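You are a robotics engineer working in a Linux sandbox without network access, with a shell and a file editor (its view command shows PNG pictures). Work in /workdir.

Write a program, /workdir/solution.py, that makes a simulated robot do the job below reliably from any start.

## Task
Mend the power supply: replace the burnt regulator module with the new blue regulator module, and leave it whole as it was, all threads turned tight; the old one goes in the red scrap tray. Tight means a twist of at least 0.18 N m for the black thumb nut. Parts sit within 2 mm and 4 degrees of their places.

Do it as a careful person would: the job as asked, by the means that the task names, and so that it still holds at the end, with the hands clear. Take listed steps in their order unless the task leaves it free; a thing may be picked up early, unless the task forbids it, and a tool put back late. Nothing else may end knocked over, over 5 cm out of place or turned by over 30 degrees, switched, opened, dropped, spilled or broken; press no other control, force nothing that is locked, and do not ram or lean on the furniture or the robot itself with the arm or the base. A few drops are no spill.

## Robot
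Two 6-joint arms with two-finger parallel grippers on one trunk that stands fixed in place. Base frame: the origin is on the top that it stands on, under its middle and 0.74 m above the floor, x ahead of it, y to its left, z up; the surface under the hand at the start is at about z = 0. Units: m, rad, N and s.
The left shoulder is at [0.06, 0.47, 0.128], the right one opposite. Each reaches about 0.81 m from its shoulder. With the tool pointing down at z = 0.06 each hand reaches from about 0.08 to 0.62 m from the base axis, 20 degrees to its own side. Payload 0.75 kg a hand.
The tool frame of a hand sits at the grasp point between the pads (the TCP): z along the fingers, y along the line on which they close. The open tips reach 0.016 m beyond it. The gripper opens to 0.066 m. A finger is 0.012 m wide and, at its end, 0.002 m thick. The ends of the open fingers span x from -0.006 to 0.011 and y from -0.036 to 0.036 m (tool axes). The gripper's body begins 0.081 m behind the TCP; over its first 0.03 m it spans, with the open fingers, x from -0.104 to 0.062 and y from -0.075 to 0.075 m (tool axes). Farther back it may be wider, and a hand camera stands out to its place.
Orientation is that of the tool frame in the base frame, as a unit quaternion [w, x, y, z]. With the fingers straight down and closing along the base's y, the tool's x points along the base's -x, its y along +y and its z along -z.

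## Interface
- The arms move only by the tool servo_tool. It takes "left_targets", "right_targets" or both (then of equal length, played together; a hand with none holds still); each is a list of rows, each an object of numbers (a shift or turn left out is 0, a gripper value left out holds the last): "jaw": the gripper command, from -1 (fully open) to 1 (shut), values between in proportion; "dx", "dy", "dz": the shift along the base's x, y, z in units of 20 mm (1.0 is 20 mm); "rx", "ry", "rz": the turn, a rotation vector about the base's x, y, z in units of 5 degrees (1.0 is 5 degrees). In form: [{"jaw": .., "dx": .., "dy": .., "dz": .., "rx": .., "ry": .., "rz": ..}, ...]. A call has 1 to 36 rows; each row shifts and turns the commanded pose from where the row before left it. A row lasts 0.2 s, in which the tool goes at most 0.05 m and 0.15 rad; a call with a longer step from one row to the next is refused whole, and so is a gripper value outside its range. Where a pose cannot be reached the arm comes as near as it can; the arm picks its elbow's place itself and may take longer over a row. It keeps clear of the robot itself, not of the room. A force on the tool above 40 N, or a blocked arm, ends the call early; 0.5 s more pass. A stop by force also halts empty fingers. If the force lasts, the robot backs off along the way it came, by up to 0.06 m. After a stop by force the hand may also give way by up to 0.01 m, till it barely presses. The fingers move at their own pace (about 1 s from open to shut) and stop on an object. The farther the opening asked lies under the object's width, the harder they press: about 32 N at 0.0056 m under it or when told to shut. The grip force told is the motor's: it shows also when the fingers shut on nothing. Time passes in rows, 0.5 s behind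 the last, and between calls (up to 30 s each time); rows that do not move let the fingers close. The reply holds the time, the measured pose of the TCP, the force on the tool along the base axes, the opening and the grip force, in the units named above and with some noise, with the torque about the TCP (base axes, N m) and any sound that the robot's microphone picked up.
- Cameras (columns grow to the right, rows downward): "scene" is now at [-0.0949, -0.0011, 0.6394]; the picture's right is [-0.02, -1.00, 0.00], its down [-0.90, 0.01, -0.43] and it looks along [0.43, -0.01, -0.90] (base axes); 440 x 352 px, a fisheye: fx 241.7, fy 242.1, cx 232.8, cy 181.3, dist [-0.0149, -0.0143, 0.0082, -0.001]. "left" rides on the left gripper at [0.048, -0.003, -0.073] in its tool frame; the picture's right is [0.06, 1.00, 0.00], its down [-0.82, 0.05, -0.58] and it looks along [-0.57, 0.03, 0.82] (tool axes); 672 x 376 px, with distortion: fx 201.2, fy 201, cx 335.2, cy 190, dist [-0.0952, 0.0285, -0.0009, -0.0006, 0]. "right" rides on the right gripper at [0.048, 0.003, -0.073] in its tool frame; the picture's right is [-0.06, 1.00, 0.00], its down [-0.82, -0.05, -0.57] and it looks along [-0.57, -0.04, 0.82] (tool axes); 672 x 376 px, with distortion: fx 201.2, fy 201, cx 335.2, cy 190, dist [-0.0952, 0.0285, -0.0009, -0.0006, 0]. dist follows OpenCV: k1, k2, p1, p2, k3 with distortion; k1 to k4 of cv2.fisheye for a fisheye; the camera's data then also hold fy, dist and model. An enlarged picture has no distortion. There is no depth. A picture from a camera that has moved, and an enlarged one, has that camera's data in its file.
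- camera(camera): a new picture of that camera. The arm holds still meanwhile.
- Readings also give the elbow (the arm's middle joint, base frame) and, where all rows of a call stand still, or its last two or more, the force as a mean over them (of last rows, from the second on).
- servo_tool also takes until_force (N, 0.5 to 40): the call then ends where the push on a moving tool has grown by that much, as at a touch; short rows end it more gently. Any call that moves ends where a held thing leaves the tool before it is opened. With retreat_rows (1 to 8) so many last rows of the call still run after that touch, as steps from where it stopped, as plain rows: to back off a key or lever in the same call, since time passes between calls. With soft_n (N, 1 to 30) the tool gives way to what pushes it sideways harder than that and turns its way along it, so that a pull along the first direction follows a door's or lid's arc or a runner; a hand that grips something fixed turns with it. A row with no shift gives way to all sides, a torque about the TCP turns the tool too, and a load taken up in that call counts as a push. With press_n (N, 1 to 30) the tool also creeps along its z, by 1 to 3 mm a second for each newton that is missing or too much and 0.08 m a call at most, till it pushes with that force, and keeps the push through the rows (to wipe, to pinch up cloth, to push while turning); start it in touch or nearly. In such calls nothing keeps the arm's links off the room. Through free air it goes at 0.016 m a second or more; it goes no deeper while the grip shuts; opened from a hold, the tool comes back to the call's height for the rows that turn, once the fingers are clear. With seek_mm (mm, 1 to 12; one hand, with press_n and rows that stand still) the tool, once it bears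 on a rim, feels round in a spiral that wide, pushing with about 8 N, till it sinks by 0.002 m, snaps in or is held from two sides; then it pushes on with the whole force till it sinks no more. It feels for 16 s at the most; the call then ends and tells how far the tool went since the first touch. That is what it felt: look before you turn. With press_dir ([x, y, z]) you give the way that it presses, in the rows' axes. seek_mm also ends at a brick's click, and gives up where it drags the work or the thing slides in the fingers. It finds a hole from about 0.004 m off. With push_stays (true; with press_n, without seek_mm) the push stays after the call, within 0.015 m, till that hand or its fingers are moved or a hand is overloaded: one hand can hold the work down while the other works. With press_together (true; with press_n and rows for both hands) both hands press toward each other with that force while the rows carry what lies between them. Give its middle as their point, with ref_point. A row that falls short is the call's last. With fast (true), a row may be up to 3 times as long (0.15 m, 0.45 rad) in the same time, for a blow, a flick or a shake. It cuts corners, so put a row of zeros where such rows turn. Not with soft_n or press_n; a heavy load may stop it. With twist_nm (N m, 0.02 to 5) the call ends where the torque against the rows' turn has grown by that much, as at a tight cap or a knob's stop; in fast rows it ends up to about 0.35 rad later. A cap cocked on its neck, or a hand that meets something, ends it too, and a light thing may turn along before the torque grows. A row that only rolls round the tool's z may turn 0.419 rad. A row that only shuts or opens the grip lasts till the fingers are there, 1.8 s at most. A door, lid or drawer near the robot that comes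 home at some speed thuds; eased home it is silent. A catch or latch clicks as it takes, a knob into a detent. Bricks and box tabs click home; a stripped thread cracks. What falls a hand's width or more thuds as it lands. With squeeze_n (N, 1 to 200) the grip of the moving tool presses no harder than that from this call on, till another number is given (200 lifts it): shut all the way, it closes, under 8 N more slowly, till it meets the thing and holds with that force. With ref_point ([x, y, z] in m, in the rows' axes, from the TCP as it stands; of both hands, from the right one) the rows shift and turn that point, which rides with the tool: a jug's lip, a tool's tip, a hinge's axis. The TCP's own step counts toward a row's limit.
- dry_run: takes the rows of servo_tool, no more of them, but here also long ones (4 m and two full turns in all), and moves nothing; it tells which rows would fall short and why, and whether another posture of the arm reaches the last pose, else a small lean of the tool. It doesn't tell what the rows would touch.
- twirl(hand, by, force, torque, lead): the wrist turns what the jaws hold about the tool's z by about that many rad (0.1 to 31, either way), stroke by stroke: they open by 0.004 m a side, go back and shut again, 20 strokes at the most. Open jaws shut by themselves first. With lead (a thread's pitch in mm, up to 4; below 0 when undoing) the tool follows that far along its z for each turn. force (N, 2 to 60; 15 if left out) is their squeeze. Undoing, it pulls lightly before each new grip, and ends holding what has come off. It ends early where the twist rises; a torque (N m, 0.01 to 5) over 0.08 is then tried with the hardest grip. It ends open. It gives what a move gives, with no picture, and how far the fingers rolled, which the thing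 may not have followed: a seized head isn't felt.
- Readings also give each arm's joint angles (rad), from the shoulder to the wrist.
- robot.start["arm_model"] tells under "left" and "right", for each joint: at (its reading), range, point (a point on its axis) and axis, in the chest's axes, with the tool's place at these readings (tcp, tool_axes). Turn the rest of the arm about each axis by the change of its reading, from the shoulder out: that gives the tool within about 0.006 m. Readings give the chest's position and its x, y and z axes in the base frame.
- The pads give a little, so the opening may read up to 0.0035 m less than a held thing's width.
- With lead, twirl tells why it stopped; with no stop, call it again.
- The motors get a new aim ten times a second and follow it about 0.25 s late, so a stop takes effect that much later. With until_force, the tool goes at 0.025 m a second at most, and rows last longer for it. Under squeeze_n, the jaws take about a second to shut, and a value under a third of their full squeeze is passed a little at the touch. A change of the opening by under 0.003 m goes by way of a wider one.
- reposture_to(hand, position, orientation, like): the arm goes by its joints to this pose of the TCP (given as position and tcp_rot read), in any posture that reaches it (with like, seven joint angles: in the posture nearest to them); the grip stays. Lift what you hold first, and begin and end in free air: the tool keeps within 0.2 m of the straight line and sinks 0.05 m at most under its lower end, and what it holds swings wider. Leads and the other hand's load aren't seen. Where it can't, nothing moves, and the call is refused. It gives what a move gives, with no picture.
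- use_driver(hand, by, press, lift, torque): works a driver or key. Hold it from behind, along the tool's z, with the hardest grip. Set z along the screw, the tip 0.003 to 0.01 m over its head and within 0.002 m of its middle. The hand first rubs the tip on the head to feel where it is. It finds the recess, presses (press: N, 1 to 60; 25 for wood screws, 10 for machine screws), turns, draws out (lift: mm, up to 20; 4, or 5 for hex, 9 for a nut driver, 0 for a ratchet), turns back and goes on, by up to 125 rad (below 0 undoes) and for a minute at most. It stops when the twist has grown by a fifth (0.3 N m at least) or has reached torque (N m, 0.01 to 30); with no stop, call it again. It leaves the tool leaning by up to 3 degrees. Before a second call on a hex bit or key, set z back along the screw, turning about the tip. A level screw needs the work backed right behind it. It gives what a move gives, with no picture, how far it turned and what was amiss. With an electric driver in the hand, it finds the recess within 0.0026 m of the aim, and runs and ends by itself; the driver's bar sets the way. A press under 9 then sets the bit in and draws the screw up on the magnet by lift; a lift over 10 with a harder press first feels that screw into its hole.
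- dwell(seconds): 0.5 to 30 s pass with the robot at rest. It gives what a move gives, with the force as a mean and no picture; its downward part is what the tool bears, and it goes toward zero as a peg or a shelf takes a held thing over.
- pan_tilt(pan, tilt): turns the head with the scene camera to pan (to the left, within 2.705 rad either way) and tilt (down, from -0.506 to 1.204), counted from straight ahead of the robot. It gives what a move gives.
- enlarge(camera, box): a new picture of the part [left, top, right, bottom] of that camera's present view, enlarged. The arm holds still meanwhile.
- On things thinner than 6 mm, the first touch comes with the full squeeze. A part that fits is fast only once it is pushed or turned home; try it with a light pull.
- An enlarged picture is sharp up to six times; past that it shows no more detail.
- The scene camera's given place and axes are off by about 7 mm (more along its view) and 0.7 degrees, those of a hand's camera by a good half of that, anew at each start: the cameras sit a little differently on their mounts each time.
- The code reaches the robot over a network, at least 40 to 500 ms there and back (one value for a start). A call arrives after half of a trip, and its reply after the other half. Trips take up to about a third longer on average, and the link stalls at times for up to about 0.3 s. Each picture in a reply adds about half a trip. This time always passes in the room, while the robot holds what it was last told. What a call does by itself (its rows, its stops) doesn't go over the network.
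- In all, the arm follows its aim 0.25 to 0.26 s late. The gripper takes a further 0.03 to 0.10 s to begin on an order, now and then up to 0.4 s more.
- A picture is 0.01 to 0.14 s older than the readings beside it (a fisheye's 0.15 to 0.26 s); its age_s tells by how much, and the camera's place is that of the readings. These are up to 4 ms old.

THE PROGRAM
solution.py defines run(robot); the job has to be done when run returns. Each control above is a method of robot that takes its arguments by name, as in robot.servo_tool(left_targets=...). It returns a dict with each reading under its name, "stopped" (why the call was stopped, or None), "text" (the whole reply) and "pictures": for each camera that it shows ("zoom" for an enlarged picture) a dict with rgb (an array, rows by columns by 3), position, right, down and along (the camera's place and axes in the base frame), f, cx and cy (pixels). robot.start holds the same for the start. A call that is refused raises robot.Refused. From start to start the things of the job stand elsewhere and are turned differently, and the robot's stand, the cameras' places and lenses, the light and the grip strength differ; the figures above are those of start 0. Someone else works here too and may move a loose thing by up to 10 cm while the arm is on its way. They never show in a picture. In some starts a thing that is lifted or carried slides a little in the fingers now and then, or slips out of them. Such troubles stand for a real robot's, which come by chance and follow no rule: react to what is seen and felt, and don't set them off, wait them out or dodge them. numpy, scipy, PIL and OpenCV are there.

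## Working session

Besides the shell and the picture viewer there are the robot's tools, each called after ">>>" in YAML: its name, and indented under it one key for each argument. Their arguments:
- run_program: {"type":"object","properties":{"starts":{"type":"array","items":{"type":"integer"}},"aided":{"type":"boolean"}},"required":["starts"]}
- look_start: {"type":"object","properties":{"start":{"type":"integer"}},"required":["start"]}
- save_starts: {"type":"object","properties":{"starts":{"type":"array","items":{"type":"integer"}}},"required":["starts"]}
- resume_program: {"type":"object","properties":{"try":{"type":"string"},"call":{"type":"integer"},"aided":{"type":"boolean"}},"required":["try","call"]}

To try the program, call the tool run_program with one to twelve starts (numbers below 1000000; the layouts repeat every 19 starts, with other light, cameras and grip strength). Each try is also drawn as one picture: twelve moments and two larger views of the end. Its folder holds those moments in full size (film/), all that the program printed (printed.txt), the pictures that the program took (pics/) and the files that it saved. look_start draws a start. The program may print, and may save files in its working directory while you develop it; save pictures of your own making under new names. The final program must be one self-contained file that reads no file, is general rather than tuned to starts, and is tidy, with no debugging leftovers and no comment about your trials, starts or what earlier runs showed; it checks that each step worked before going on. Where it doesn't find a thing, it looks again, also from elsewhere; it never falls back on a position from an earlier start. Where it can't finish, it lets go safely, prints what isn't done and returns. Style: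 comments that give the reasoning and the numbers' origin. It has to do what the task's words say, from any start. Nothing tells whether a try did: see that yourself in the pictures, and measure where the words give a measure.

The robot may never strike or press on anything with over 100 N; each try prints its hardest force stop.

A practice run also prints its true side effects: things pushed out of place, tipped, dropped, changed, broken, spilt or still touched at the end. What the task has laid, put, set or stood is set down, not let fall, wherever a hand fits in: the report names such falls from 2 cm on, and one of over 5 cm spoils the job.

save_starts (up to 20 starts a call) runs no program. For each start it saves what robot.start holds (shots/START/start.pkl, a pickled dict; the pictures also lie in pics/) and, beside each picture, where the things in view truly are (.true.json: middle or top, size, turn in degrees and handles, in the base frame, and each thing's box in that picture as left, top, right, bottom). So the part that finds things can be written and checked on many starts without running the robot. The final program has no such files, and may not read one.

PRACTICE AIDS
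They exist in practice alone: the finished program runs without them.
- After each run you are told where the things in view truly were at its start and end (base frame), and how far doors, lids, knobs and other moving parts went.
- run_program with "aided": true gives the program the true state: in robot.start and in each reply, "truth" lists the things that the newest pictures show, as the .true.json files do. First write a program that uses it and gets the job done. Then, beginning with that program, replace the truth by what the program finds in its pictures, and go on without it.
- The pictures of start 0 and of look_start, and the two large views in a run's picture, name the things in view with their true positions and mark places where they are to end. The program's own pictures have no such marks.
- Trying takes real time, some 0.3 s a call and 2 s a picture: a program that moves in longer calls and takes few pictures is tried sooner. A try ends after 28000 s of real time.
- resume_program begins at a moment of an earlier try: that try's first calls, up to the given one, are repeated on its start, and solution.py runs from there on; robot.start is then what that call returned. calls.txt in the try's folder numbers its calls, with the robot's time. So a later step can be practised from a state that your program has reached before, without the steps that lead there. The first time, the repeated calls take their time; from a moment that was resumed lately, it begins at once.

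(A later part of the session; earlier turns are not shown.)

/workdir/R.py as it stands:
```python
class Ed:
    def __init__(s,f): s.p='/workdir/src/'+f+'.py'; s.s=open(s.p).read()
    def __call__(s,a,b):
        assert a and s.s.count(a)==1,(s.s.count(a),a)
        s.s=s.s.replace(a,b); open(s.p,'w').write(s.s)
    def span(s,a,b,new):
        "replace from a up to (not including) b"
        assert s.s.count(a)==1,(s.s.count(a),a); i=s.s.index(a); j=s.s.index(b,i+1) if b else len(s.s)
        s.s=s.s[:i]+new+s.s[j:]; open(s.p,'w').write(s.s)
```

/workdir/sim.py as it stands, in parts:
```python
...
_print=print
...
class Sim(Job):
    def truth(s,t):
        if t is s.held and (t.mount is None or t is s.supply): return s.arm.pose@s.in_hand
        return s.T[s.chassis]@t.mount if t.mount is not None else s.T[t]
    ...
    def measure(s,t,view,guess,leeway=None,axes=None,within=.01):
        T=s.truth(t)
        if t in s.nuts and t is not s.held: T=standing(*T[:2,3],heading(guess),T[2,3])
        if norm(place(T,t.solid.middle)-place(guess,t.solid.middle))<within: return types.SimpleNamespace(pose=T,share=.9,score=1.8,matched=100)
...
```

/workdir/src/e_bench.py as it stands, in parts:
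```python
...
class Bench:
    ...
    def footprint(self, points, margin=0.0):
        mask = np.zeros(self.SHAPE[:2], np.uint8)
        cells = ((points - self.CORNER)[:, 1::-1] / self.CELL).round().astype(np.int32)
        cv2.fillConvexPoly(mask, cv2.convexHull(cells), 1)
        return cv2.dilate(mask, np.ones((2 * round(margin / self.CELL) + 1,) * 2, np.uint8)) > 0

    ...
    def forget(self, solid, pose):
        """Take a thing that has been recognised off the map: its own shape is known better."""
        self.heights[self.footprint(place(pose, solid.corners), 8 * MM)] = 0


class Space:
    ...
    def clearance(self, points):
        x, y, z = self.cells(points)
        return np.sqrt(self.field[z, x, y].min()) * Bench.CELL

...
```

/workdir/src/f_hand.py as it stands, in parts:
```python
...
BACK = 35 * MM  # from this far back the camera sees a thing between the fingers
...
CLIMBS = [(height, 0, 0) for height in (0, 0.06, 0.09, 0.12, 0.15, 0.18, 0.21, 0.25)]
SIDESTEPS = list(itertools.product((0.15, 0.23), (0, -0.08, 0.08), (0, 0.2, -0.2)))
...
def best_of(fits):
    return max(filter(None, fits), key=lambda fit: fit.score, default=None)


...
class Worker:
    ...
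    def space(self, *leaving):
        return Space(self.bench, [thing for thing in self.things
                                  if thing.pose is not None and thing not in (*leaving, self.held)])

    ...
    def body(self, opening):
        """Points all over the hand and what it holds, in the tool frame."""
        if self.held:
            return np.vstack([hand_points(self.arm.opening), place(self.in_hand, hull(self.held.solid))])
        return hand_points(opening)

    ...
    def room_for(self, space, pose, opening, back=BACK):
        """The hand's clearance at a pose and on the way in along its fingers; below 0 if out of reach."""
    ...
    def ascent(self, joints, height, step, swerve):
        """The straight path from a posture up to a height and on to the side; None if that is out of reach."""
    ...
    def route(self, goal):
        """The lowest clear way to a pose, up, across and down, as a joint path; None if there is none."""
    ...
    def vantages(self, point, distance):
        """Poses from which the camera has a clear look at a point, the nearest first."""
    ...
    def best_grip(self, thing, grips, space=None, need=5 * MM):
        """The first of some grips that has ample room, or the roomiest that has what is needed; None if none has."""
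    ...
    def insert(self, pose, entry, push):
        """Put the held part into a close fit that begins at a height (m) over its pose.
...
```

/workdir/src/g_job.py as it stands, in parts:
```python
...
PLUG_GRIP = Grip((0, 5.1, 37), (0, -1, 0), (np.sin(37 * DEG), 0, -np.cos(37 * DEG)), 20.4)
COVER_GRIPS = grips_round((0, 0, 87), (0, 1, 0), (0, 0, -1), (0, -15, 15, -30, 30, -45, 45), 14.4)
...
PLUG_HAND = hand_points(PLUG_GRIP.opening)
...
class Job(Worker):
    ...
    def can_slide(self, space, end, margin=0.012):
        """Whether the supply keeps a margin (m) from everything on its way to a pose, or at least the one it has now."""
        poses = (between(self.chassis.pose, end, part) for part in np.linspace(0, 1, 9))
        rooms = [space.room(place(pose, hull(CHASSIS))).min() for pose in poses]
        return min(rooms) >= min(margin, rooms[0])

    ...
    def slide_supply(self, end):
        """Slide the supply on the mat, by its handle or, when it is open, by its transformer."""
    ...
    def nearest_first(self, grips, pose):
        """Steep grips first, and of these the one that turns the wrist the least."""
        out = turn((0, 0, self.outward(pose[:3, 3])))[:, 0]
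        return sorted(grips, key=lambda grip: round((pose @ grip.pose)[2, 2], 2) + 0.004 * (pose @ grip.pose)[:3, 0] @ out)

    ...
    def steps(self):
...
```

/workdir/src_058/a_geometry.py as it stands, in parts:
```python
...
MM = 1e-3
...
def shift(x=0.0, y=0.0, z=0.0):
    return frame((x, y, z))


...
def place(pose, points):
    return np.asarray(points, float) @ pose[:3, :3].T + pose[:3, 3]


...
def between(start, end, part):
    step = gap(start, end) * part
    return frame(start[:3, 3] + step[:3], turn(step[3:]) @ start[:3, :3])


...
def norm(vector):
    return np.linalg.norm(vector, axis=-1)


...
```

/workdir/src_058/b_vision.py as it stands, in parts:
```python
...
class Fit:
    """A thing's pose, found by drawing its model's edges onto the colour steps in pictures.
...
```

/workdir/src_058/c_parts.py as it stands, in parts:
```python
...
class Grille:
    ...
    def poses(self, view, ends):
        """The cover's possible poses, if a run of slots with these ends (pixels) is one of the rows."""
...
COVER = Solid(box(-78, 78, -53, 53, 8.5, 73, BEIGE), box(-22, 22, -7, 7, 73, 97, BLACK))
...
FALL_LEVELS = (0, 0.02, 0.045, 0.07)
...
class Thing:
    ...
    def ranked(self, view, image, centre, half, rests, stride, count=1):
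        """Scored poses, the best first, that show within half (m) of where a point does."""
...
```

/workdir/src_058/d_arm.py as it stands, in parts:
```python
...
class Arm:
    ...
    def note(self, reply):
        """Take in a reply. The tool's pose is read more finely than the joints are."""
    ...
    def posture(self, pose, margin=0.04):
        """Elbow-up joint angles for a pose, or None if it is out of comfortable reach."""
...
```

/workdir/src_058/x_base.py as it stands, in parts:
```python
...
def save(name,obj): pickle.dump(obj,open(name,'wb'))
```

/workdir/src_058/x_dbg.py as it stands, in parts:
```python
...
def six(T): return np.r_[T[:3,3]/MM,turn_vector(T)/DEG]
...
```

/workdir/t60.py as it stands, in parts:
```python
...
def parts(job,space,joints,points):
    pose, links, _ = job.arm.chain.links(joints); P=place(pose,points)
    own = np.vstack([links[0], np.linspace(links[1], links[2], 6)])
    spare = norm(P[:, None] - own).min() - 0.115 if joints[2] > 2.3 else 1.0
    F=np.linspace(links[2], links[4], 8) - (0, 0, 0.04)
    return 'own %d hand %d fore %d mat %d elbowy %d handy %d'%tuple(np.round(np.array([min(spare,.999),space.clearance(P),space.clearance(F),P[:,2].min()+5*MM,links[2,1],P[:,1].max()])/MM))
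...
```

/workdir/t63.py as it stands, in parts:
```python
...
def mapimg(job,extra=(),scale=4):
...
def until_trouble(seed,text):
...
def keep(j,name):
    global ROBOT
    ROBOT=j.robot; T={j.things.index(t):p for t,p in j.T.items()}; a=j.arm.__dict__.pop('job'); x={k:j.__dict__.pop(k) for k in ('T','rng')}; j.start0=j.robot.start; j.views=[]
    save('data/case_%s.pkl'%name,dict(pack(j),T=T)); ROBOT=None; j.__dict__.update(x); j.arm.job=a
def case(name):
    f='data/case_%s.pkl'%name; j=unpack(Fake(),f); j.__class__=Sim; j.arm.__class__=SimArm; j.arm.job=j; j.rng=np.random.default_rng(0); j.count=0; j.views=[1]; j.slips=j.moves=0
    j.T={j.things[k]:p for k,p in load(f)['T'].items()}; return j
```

```bash
cd /workdir && pkill -f sim.py; cat > /tmp/e.py <<'E'
import sys; sys.path.insert(0,'/workdir')
from R import Ed
r=Ed('a_geometry')
r('''import itertools
''','''"""Mend the power supply: open it, change its regulator module and close it again.

The left arm does the work. Its readings are some millimetres off, so it first calibrates itself
on the cover's vents, and then measures each part with the hand's camera just before touching it.
A map of the bench keeps the hand clear of everything else. Each step checks its own result; after
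a trouble, such as a part that has slipped or was moved, it finds the part anew and tries again.
"""
import itertools
''')
r=Ed('d_arm')
r('''        self.grip_force = reply[self.side + "_grasp_force"]
''','''        self.grip_force = reply[self.side + "_grasp_force"]  #D
''')
r('''        self.note(self.robot.reposture_to(hand=self.side, position=pose[:3, 3].tolist(), orientation=[w, x, y, z], like=like))
''','''        position = pose[:3, 3].tolist()
        self.note(self.robot.reposture_to(hand=self.side, position=position, orientation=[w, x, y, z], like=like))
''')
r=Ed('c_parts')
r('''radius * MM, step) for radius, step in ((2.05''','''radius * MM, step)
             for radius, step in ((2.05''')
r('''        found = self.ranked(view, image, centre, self.doubt, [shift(z=level) @ lean for level in FALL_LEVELS for lean in leans], 20)
        return [Fit([view], pose, self.solid.edges, np.array([0.15, 0.1, 0.06]) * self.radius).pose for _, pose in found[:20]]
''','''        starts = [shift(z=level) @ lean for level in FALL_LEVELS for lean in leans]
        return [Fit([view], pose, self.solid.edges, np.array([0.15, 0.1, 0.06]) * self.radius).pose
                for _, pose in self.ranked(view, image, centre, self.doubt, starts, 20)[:20]]
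''')
r('''    return [pose for pose in poses if norm(place(pose, COVER.middle) - near) < 0.15 and place''','''    return [pose for pose in poses
            if norm(place(pose, COVER.middle) - near) < 0.15 and place''')
r=Ed('e_bench')
r('''        away = cv2.distanceTransform(1 - self.footprint(place(thing.pose, thing.solid.corners)).astype(np.uint8), cv2.DIST_L2, 5)
''','''        outside = ~self.footprint(place(thing.pose, thing.solid.corners))
        away = cv2.distanceTransform(outside.astype(np.uint8), cv2.DIST_L2, 5)
''')
r=Ed('g_job')
r('''            ends = [end for end in (between(now, home, part) for part in (1, 0.6, 0.3)) if self.can_slide(space, end, 4 * MM)]
            if not ends:
                break
            self.slide_supply(ends[0])
''','''            parts = [part for part in (1, 0.6, 0.3) if self.can_slide(space, between(now, home, part), 4 * MM)]
            if not parts:
                break
            self.slide_supply(between(now, home, parts[0]))
''')
r('''"""The grip and the end of the first of the fewest moves, three at the most, that bring a part to one of some poses."""''',
  '''"""Of the fewest moves, three at the most, that bring a part to one of some poses: the first grip and its end."""''')
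r('''        hands = np.vstack([place(module @ PLUG_GRIP.pose @ shift(z=-back), PLUG_HAND) for module in modules for back in (0, BACK)])
''','''        hands = np.vstack([place(module @ PLUG_GRIP.pose @ shift(z=-back), PLUG_HAND)
                           for module in modules for back in (0, BACK)])
''')
r('''        fit = self.measure(nut, view, nut.pose, leeway) or best_of(
            self.measure(nut, view, shift(x, y) @ nut.pose, leeway) for x, y in itertools.product((-5 * MM, 0, 5 * MM), repeat=2))
''','''        starts = (shift(x, y) @ nut.pose for x, y in itertools.product((-5 * MM, 0, 5 * MM), repeat=2))
        fit = self.measure(nut, view, nut.pose, leeway) or best_of(self.measure(nut, view, at, leeway) for at in starts)
''')
r('''        other = cv2.morphologyEx((redness < 0.4 * np.percentile(redness, 75)).astype(np.uint8), cv2.MORPH_OPEN, np.ones((7, 7), np.uint8))
''','''        other = redness < 0.4 * np.percentile(redness, 75)
        other = cv2.morphologyEx(other.astype(np.uint8), cv2.MORPH_OPEN, np.ones((7, 7), np.uint8))
''')
r('''            grip = self.best_grip(cover, [
                grip for grip in self.nearest_first(COVER_GRIPS, chassis.pose)
                if min(self.room_for(space, shift(z=up) @ chassis.pose @ grip.pose, grip.opening, 0) for up in (0, 0.09)) > 0.01
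            ], space)
''','''            ends = chassis.pose, shift(z=0.09) @ chassis.pose
            grips = [grip for grip in self.nearest_first(COVER_GRIPS, chassis.pose)
                     if all(self.room_for(space, end @ grip.pose, grip.opening, 0) > 0.01 for end in ends)]
            grip = self.best_grip(cover, grips, space)
''')
E
python3 /tmp/e.py; cat > t69.py <<'E'
exec(open('t63.py').read())
seed,text=eval(os.environ['C'])
j=until_trouble(seed,text); keep(j,seed); _print(seed,'held',j.held and j.held.name,six(j.arm.pose),np.round(j.arm.joints,2),[(t.name,np.round(j.truth(t)[:2,3],3)) for t in j.things if t.mount is not None or t in j.T])
if j.cover.pose is None: j.cover.pose=j.truth(j.cover)
Image.fromarray(mapimg(j,[(place(j.arm.pose,j.body(j.arm.opening)),(0,160,0))],scale=3)).save('v/c%d.png'%seed)
E
(C="247,'cannot be'" python3 t69.py > /tmp/a.txt 2>&1 &); C="282,'no clear'" python3 t69.py; cat /tmp/a.txt; python3 -c "
from PIL import Image; import numpy as np
Image.fromarray(np.hstack([np.array(Image.open('v/c%d.png'%k)) for k in (247,282)])).save('v/m.png')"
```

```text
282 held None [-23.57 153.13  63.59 156.15  42.67 -13.82] [ 1.83 -0.13  2.35 -0.02  0.57 -0.76] [('the chassis', array([0.2, 0.1])), ('the cover', array([0.2, 0.1])), ('the scrap tray', array([0.37, 0.29])), ('the new module', array([0.31, 0.06])), ('the burnt module', array([0.19, 0.08])), ('a thumb nut', array([0.06, 0.14])), ('a thumb nut', array([-0.02,  0.14]))]
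247 held None [300.   200.   220.    73.69 164.22  -0.  ] [ 0.84  0.01  1.59  0.    1.55 -0.  ] [('the chassis', array([0.3 , 0.08])), ('the cover', array([ 0.12, -0.08])), ('the scrap tray', array([0.43, 0.34])), ('the new module', array([0.32, 0.06])), ('the burnt module', array([0.42, 0.35])), ('a thumb nut', array([0.4 , 0.18])), ('a thumb nut', array([0.12, 0.08]))]
```

View /workdir/v/m.png

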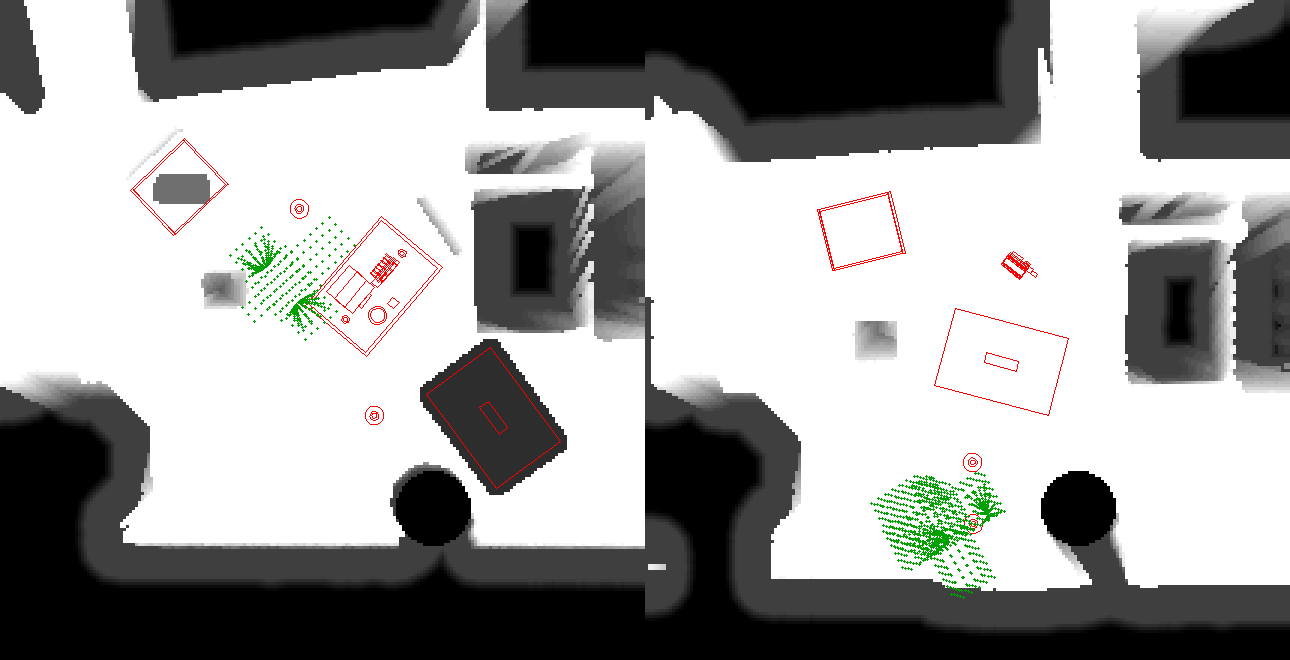

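```bash
cd /workdir && cat > t68.py <<'E'
exec(open('t63.py').read())
j=case(247); T=j.truth(j.cover); j.cover.pose=None; V=j.vantages(place(T,COVER.middle),.12+1.3*j.cover.radius); _print(len(V),[j.route(v) is not None for v in V[:4]], six(T))
j.cover.pose=T; j.bench.forget(COVER,T); sp=j.space(j.cover); _print([round(j.room_for(sp,T@g.pose,g.opening)/MM) for g in COVER_GRIPS])
j=case(282); a=j.arm; sp=j.space(); P=j.body(a.opening); _print(a.opening,j.clearance(sp,a.joints,P,1),a.posture(a.pose))
for o in CLIMBS+SIDESTEPS[:4]:
    p=j.ascent(a.joints,*o); _print(o,p and [round(j.clearance(sp,q,P,1)/MM) for q in p], p and np.round(p[-1],2))
def log(*a): _print(*a)
j.steps()[5][1]()
E
python3 t68.py 2>&1 | tail -40 | cut -c1-170
```

```text
0 [] [121.01 -80.33  -8.5    0.     0.    36.51]
[18, 17, -1000, -1000, 26, 23, -1000, -1000, 40, 37, -1000, -1000, 28, 34]
0.066 0.025298223 [ 1.83 -0.13  2.35 -0.02  0.57 -0.76]
(0, 0, 0) [25, 25] [ 1.83 -0.13  2.35 -0.02  0.57 -0.76]
(0.06, 0, 0) [25, 25] [ 1.83 -0.13  2.35 -0.02  0.57 -0.76]
(0.09, 0, 0) [25, 30, 37] [ 1.83 -0.19  2.3  -0.01  0.67 -0.77]
(0.12, 0, 0) [25, 34, 40, 34] [ 1.83 -0.24  2.24 -0.01  0.79 -0.77]
(0.15, 0, 0) [25, 32, 39, 37, 29, 23] [ 1.83 -0.28  2.17 -0.01  0.9  -0.77]
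(0.18, 0, 0) [25, 29, 39, 40, 36, 32, 28, 24] [ 1.83 -0.21  2.   -0.01  1.   -0.77]
(0.21, 0, 0) [25, 30, 40, 40, 36, 32, 28, 24, 24] [ 1.83 -0.22  1.92 -0.01  1.1  -0.77]
(0.25, 0, 0) [25, 30, 40, 40, 39, 35, 32, 32, 28, 24, 24] [ 1.83 -0.23  1.79 -0.01  1.23 -0.77]
(0.15, 0, 0) [25, 32, 39, 37, 29, 23] [ 1.83 -0.28  2.17 -0.01  0.9  -0.77]
(0.15, 0, 0.2) [25, 32, 39, 37, 29, 23, 29, 35, 34, 14] [ 1.63 -0.18  2.08 -0.01  0.9  -0.77]
(0.15, 0, -0.2) [25, 32, 39, 37, 29, 23, 22, 22, 23, 24] [ 2.03 -0.28  2.17 -0.01  0.9  -0.77]
(0.15, -0.08, 0) [25, 32, 39, 37, 29, 23, 33, 32] [ 1.83 -0.21  2.11 -0.01  0.9  -0.77]
travel 30 -10
travel 44 -10
travel 41 -10
travel 24 -10
Traceback (most recent call last):
  File "/workdir/t68.py", line 8, in <module>
    j.steps()[5][1]()
    ~~~~~~~~~~~~~~~^^
  File "/workdir/src/g_job.py", line 479, in lift_cover
    self.locate(cover)
    ~~~~~~~~~~~^^^^^^^
  File "/workdir/src/f_hand.py", line 337, in locate
    self.survey()
    ~~~~~~~~~~~^^
  File "<string>", line 44, in survey
  File "/workdir/src/f_hand.py", line 160, in travel
    raise Trouble("no clear way for the hand")
Trouble: no clear way for the hand
```

```bash
cd /workdir; ls; cat final.sh; wc -l src/*.py solution.py
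```

```text
F
L
M
R.py
S
build.sh
data
dev.py
final.sh
layouts.py
mk.sh
mont.py
pics
plot.py
runs
shots
sim.py
solution.py
src
src_053
src_055
src_058
start0
t1.py
t10.py
t11.py
t12.py
t13.py
t14.py
t15.py
t16.py
t17.py
t18.py
t19.py
t2.py
t20.py
t21.py
t22.py
t23.py
t24.py
t25.py
t26.py
t27.py
t28.py
t29.py
t3.py
t30.py
t31.py
t32.py
t33.py
t34.py
t35.py
t36.py
t37.py
t38.py
t39.py
t4.py
t40.py
t41.py
t42.py
t43.py
t44.py
t5.py
t50.py
t51.py
t52.py
t53.py
t54.py
t55.py
t56.py
t6.py
t60.py
t61.py
t62.py
t63.py
t64.py
t65.py
t66.py
t67.py
t68.py
t69.py
t7.py
t8.py
t9.py
v
#!/bin/bash
# final build: no debug lines
cd /workdir; cat src/[a-w]_*.py | grep -v '#D$' > solution.py; python3 -c "import ast;ast.parse(open('solution.py').read())"
python3 -m pyflakes solution.py 2>/dev/null; grep -n "log(\|sketch(\|dump(\|KLOG\|six(\|mmdeg\|traceback" solution.py; wc solution.py; awk 'length>130' solution.py | wc -l
   135 src/a_geometry.py
   272 src/b_vision.py
   259 src/c_parts.py
   299 src/d_arm.py
    19 src/e1.py
    23 src/e2.py
    11 src/e3.py
   127 src/e_bench.py
   512 src/f_hand.py
   744 src/g_job.py
    81 src/x_base.py
    52 src/x_cal.py
    29 src/x_dbg.py
    19 src/x_drop.py
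    23 src/x_e10.py
    18 src/x_e11.py
     9 src/x_e12.py
    17 src/x_e13.py
    20 src/x_e20.py
    14 src/x_e21.py
    11 src/x_e22.py
    35 src/x_e23.py
    12 src/x_e30.py
    16 src/x_e31.py
    39 src/x_e4.py
    23 src/x_e40.py
    23 src/x_e41.py
    18 src/x_e5.py
    12 src/x_e50.py
    29 src/x_e6.py
    23 src/x_e7.py
    36 src/x_e8.py
    53 src/x_e9.py
    75 src/x_fit.py
    57 src/x_run.py
    14 src/x_view.py
  2301 solution.py
  5460 total
```

```bash
cd /workdir; grep -n "def " src/f_hand.py | head -60; sed -n '/def route/,/def travel/p' src/f_hand.py; sed -n '/def travel/,/^    def [a-su-z]/p' src/f_hand.py | head -50
```

```text
22:    def __init__(self, point, closing, pointing, width, squeeze=200, pad=PAD):
28:def best_of(fits):
32:def clearest(ways):
45:    def __init__(self, robot, things):
57:    def space(self, *leaving):
61:    def outward(self, point):
65:    def upright(self, point, roll=0.0):
69:    def body(self, opening):
75:    def clearance(self, space, joints, points, strictness=20):
90:    def room_for(self, space, pose, opening, back=BACK):
102:    def raised(self, pose, height):
112:    def ascent(self, joints, height, step, swerve):
126:    def route(self, goal):
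133:        def spare(path, need):
136:        def ascents(joints, options):
142:        def join(first, second):
157:    def travel(self, goal):
163:    def swing_to(self, goal):
172:    def check(self, stopped):
177:    def go(self, path, **options):
180:    def move(self, goal, stride=0.01, **options):
185:    def head_view(self, points=None):
198:    def open_wide(self):
202:    def survey(self):
224:    def vantages(self, point, distance):
247:    def neighbours(self, thing, pose):
251:    def look_at(self, thing, pose, margin=0.012):
259:    def measure(self, thing, view, guess, leeway=None, axes=np.eye(3)):
279:    def recognise(self, thing, view, guess):
294:    def candidates(self, thing):
317:    def inspect(self, thing, guess, looks):
329:    def locate(self, thing):
343:    def with_parts(self, thing):
347:    def forget(self, thing):
351:    def record(self, thing, pose):
361:    def confirm(self, thing, within=6 * MM, margin=0.012):
370:    def best_grip(self, thing, grips, space=None, need=5 * MM):
381:    def reach_for(self, thing, grip, landmark=None):
400:    def grasp(self, thing, grip):
413:    def take(self, thing, grip, height=0.025):
418:    def lift(self, height):
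422:    def check_hold(self):
432:    def regard(self):
437:        def fit_from(x, z, swing):
454:    def tool_for(self, pose):
458:    def set_down(self, pose):
467:    def lower(self, goal, force=4):
478:    def insert(self, pose, entry, push):
498:    def let_go(self, pose):
506:    def spots(self, space, radius, near):
    def route(self, goal):
        """The lowest clear way to a pose, up, across and down, as a joint path; None if there is none."""
        arm, space = self.arm, self.space()
        points, end = self.body(arm.opening), arm.posture(goal)
        if end is None:
            return None

        def spare(path, need):
            return min(self.clearance(space, joints, points, 1) for joints in path) - need

        def ascents(joints, options):
            need = min(0.01, spare([joints], 2 * MM))
            for option in options:
                path = self.ascent(joints, *option)
                yield (spare(path, need), path) if path else (-1.0, [joints])

        def join(first, second):
            # Swings are quick and loose, so they need more room than the straight moves at the ends.
            (room, up), (other_room, down) = first, second
            across = arm.swing(down[-1], up[-1])
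            return min(room, other_room, spare(across, 0.022)), up[1:] + across + down[-2::-1]

        room, path = clearest(map(join, ascents(arm.joints, CLIMBS), ascents(end, CLIMBS)))
        if room < 0:  # something tall is near: go by the middle of the bench, and step away from it if need be
            middle = 0.0, [arm.posture(self.middle)]
            there = clearest(join(up, middle) for up in ascents(arm.joints, CLIMBS + SIDESTEPS))
            onward = clearest(join(middle, down) for down in ascents(end, CLIMBS + SIDESTEPS))
            room, path = clearest([(room, path), (min(there[0], onward[0]), there[1] + onward[1])])
        log('travel', len(path), round(room / MM))  #D
        return path if room > -0.01 else None

    def travel(self, goal):
    def travel(self, goal):
        path = self.route(goal)
        if not path:
            raise Trouble("no clear way for the hand")
        self.go(path)

    def swing_to(self, goal):
```

```bash
cd /workdir; sed -n '/def vantages/,/^    def [a-uw-z]/p' src/f_hand.py; cat t67.py; cat t63.py
```

```text
    def vantages(self, point, distance):
        """Poses from which the camera has a clear look at a point, the nearest first."""
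        arm, space, found = self.arm, self.space(), []
        points = self.body(FULL_OPENING)
        for farther, tilt in ((1, 0), (1.4, 0), (1.2, 0.55)):  # tilted, it looks towards the wall from well inside
            for lean, roll in itertools.product((0, -0.35, 0.35, -0.7, 0.6), np.arange(-3, 4) * 0.8):
                ray = turn((0, -14 * DEG, 0))[:, 2] * farther * distance  # that way the picture is free of the fingers
                sight = arm.mount[:3, 3] + np.outer((0, 0.65, 1), ray)
                pose = spin(x=tilt) @ spin(z=self.outward(point)) @ spin(y=lean) @ DOWN @ spin(z=roll)
                pose[:3, 3] = point - place(pose, sight[2])
                joints = arm.posture(pose)
                if joints is not None and self.clearance(space, joints, points) > 0.02:
                    hidden = space.clearance(place(pose, sight[:2])) < 0.01
                    cost = np.abs(joints - arm.joints).max() + 3 * (abs(lean) + hidden) + 5 * (farther + tilt)
                    found.append((cost, pose))
            if len(found) > 3:
                break
        poses = []
        for _, pose in sorted(found, key=lambda pair: pair[0]):
            if all(norm(gap(pose, other)[3:]) > 1 for other in poses):
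                poses.append(pose)
        return poses

    def neighbours(self, thing, pose):
exec(open('t63.py').read())
def log(*a):
    if a[0] in('TROUBLE','move'): _print('  ',*a[:5])
for name,step in eval(os.environ['C']):
    j=case(name); t=time.process_time()
    try: j.steps()[step][1](); _print(name,'ok',round(time.process_time()-t),flush=True)
    except Trouble as e: _print(name,e,round(time.process_time()-t),flush=True)
import sys; sys.argv=sys.argv[:1]
exec(open('sim.py').read().replace("__name__=='__main__'","0"))
def mapimg(job,extra=(),scale=4):
    h=np.clip(job.bench.heights/.12,0,1); im=np.dstack([(255*(1-h)).astype(np.uint8)]*3); im=cv2.resize(im,None,fx=scale,fy=scale,interpolation=0)
    px=lambda P:(((P-Bench.CORNER)[:,1::-1]/Bench.CELL+.5)*scale).astype(np.int32)
    for t in job.things:
        if t.pose is not None:
            for b,tp,_ in t.solid.parts: cv2.polylines(im,[cv2.convexHull(px(place(t.pose,np.vstack([b,tp]))))],True,(255,0,0))
    for P,c in extra:
        for u in px(P): cv2.circle(im,tuple(map(int,u)),1,c,-1)
    return im[::-1,::-1].copy()
class Stop(Exception): pass
def until_trouble(seed,text):
    j=make(seed)
    class T2(Trouble):
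        pass
    def l(*a):
        if a[0]=='TROUBLE' and text in str(a[1]): raise Stop()
    globals()['log']=l
    try:
        for k,(name,step) in list(enumerate(j.steps()))[1:]:
            j.perform(step)
            if k in(3,4): j.T[j.chassis]=shift(*(np.array([-3,5])+j.rng.normal(0,3,2))*MM)@j.T[j.chassis]@spin(z=j.rng.normal(0,2*DEG)); j.record(j.cover,j.T[j.chassis])
    except Stop: pass
    globals()['log']=lambda *a:None
    return j
def keep(j,name):
    global ROBOT
    ROBOT=j.robot; T={j.things.index(t):p for t,p in j.T.items()}; a=j.arm.__dict__.pop('job'); x={k:j.__dict__.pop(k) for k in ('T','rng')}; j.start0=j.robot.start; j.views=[]
    save('data/case_%s.pkl'%name,dict(pack(j),T=T)); ROBOT=None; j.__dict__.update(x); j.arm.job=a
def case(name):
    f='data/case_%s.pkl'%name; j=unpack(Fake(),f); j.__class__=Sim; j.arm.__class__=SimArm; j.arm.job=j; j.rng=np.random.default_rng(0); j.count=0; j.views=[1]; j.slips=j.moves=0
    j.T={j.things[k]:p for k,p in load(f)['T'].items()}; return j
```

```bash
cd /workdir; cp -r src src_061; cat > /tmp/e.py <<'E'
import sys; sys.path.insert(0,'/workdir')
from R import Ed
r=Ed('f_hand')
r("return path if room > -0.01 else None","return path if room > -0.012 else None")
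r("""        for farther, tilt in ((1, 0), (1.4, 0), (1.2, 0.55)):  # tilted, it looks towards the wall from well inside
""","""        # Tilted, the hand stays well inside while it looks towards the wall, or across the bench.
        for farther, tilt in ((1, 0), (1.4, 0), (1.2, 0.55), (1.4, -0.55)):
""")
r("5 * (farther + tilt)","5 * (farther + abs(tilt))")
E
python3 /tmp/e.py; cat R.py; C="[(282,5),(247,8)]" timeout 500 python3 t67.py
```

```text
class Ed:
    def __init__(s,f): s.p='/workdir/src/'+f+'.py'; s.s=open(s.p).read()
    def __call__(s,a,b):
        assert a and s.s.count(a)==1,(s.s.count(a),a)
        s.s=s.s.replace(a,b); open(s.p,'w').write(s.s)
    def span(s,a,b,new):
        "replace from a up to (not including) b"
        assert s.s.count(a)==1,(s.s.count(a),a); i=s.s.index(a); j=s.s.index(b,i+1) if b else len(s.s)
        s.s=s.s[:i]+new+s.s[j:]; open(s.p,'w').write(s.s)
282 ok 2
247 ok 1
```

```bash
cd /workdir; ./final.sh; grep -n -i "#.*\(trial\|start\b\|starts\|run \|runs\|earlier\|observed\|tried\|practice\|showed\|found that\|experiment\|debug\)" solution.py; grep -n "open(\|pickle\|truth\|import " solution.py; sed -n 1,40p solution.py
```

```text
145:    return np.log(np.asarray(rgb, np.float32) + 12)
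1381:            patches = sorted(self.bench.patches(self.fixtures), key=lambda patch: abs(np.log(patch[0] / area)))
  2315  14806 119858 solution.py
0
1668:        self.failed_grips = []  # tried in vain on a loose part, as it lies now
8:import itertools
10:import cv2
11:import numpy as np
12:from scipy import ndimage
13:from scipy.optimize import least_squares
14:from scipy.sparse.csgraph import connected_components
15:from scipy.spatial.transform import Rotation
"""Mend the power supply: open it, change its regulator module and close it again.

The left arm does the work. Its readings are some millimetres off, so it first calibrates itself
on the cover's vents, and then measures each part with the hand's camera just before touching it.
A map of the bench keeps the hand clear of everything else. Each step checks its own result; after
a trouble, such as a part that has slipped or was moved, it finds the part anew and tries again.
"""
import itertools

import cv2
import numpy as np
from scipy import ndimage
from scipy.optimize import least_squares
from scipy.sparse.csgraph import connected_components
from scipy.spatial.transform import Rotation

MM = 1e-3
DEG = np.pi / 180


class Trouble(Exception):
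    """A step that could not be done or confirmed."""


# ---------------------------------------------------------------- geometry

def turn(vector):
    return cv2.Rodrigues(np.asarray(vector, float))[0]


def turn_vector(frame):
    return Rotation.from_matrix(frame[:3, :3]).as_rotvec()


def frame(position=(0, 0, 0), axes=np.eye(3)):
    result = np.eye(4)
    result[:3, :3], result[:3, 3] = axes, position
    return result
```

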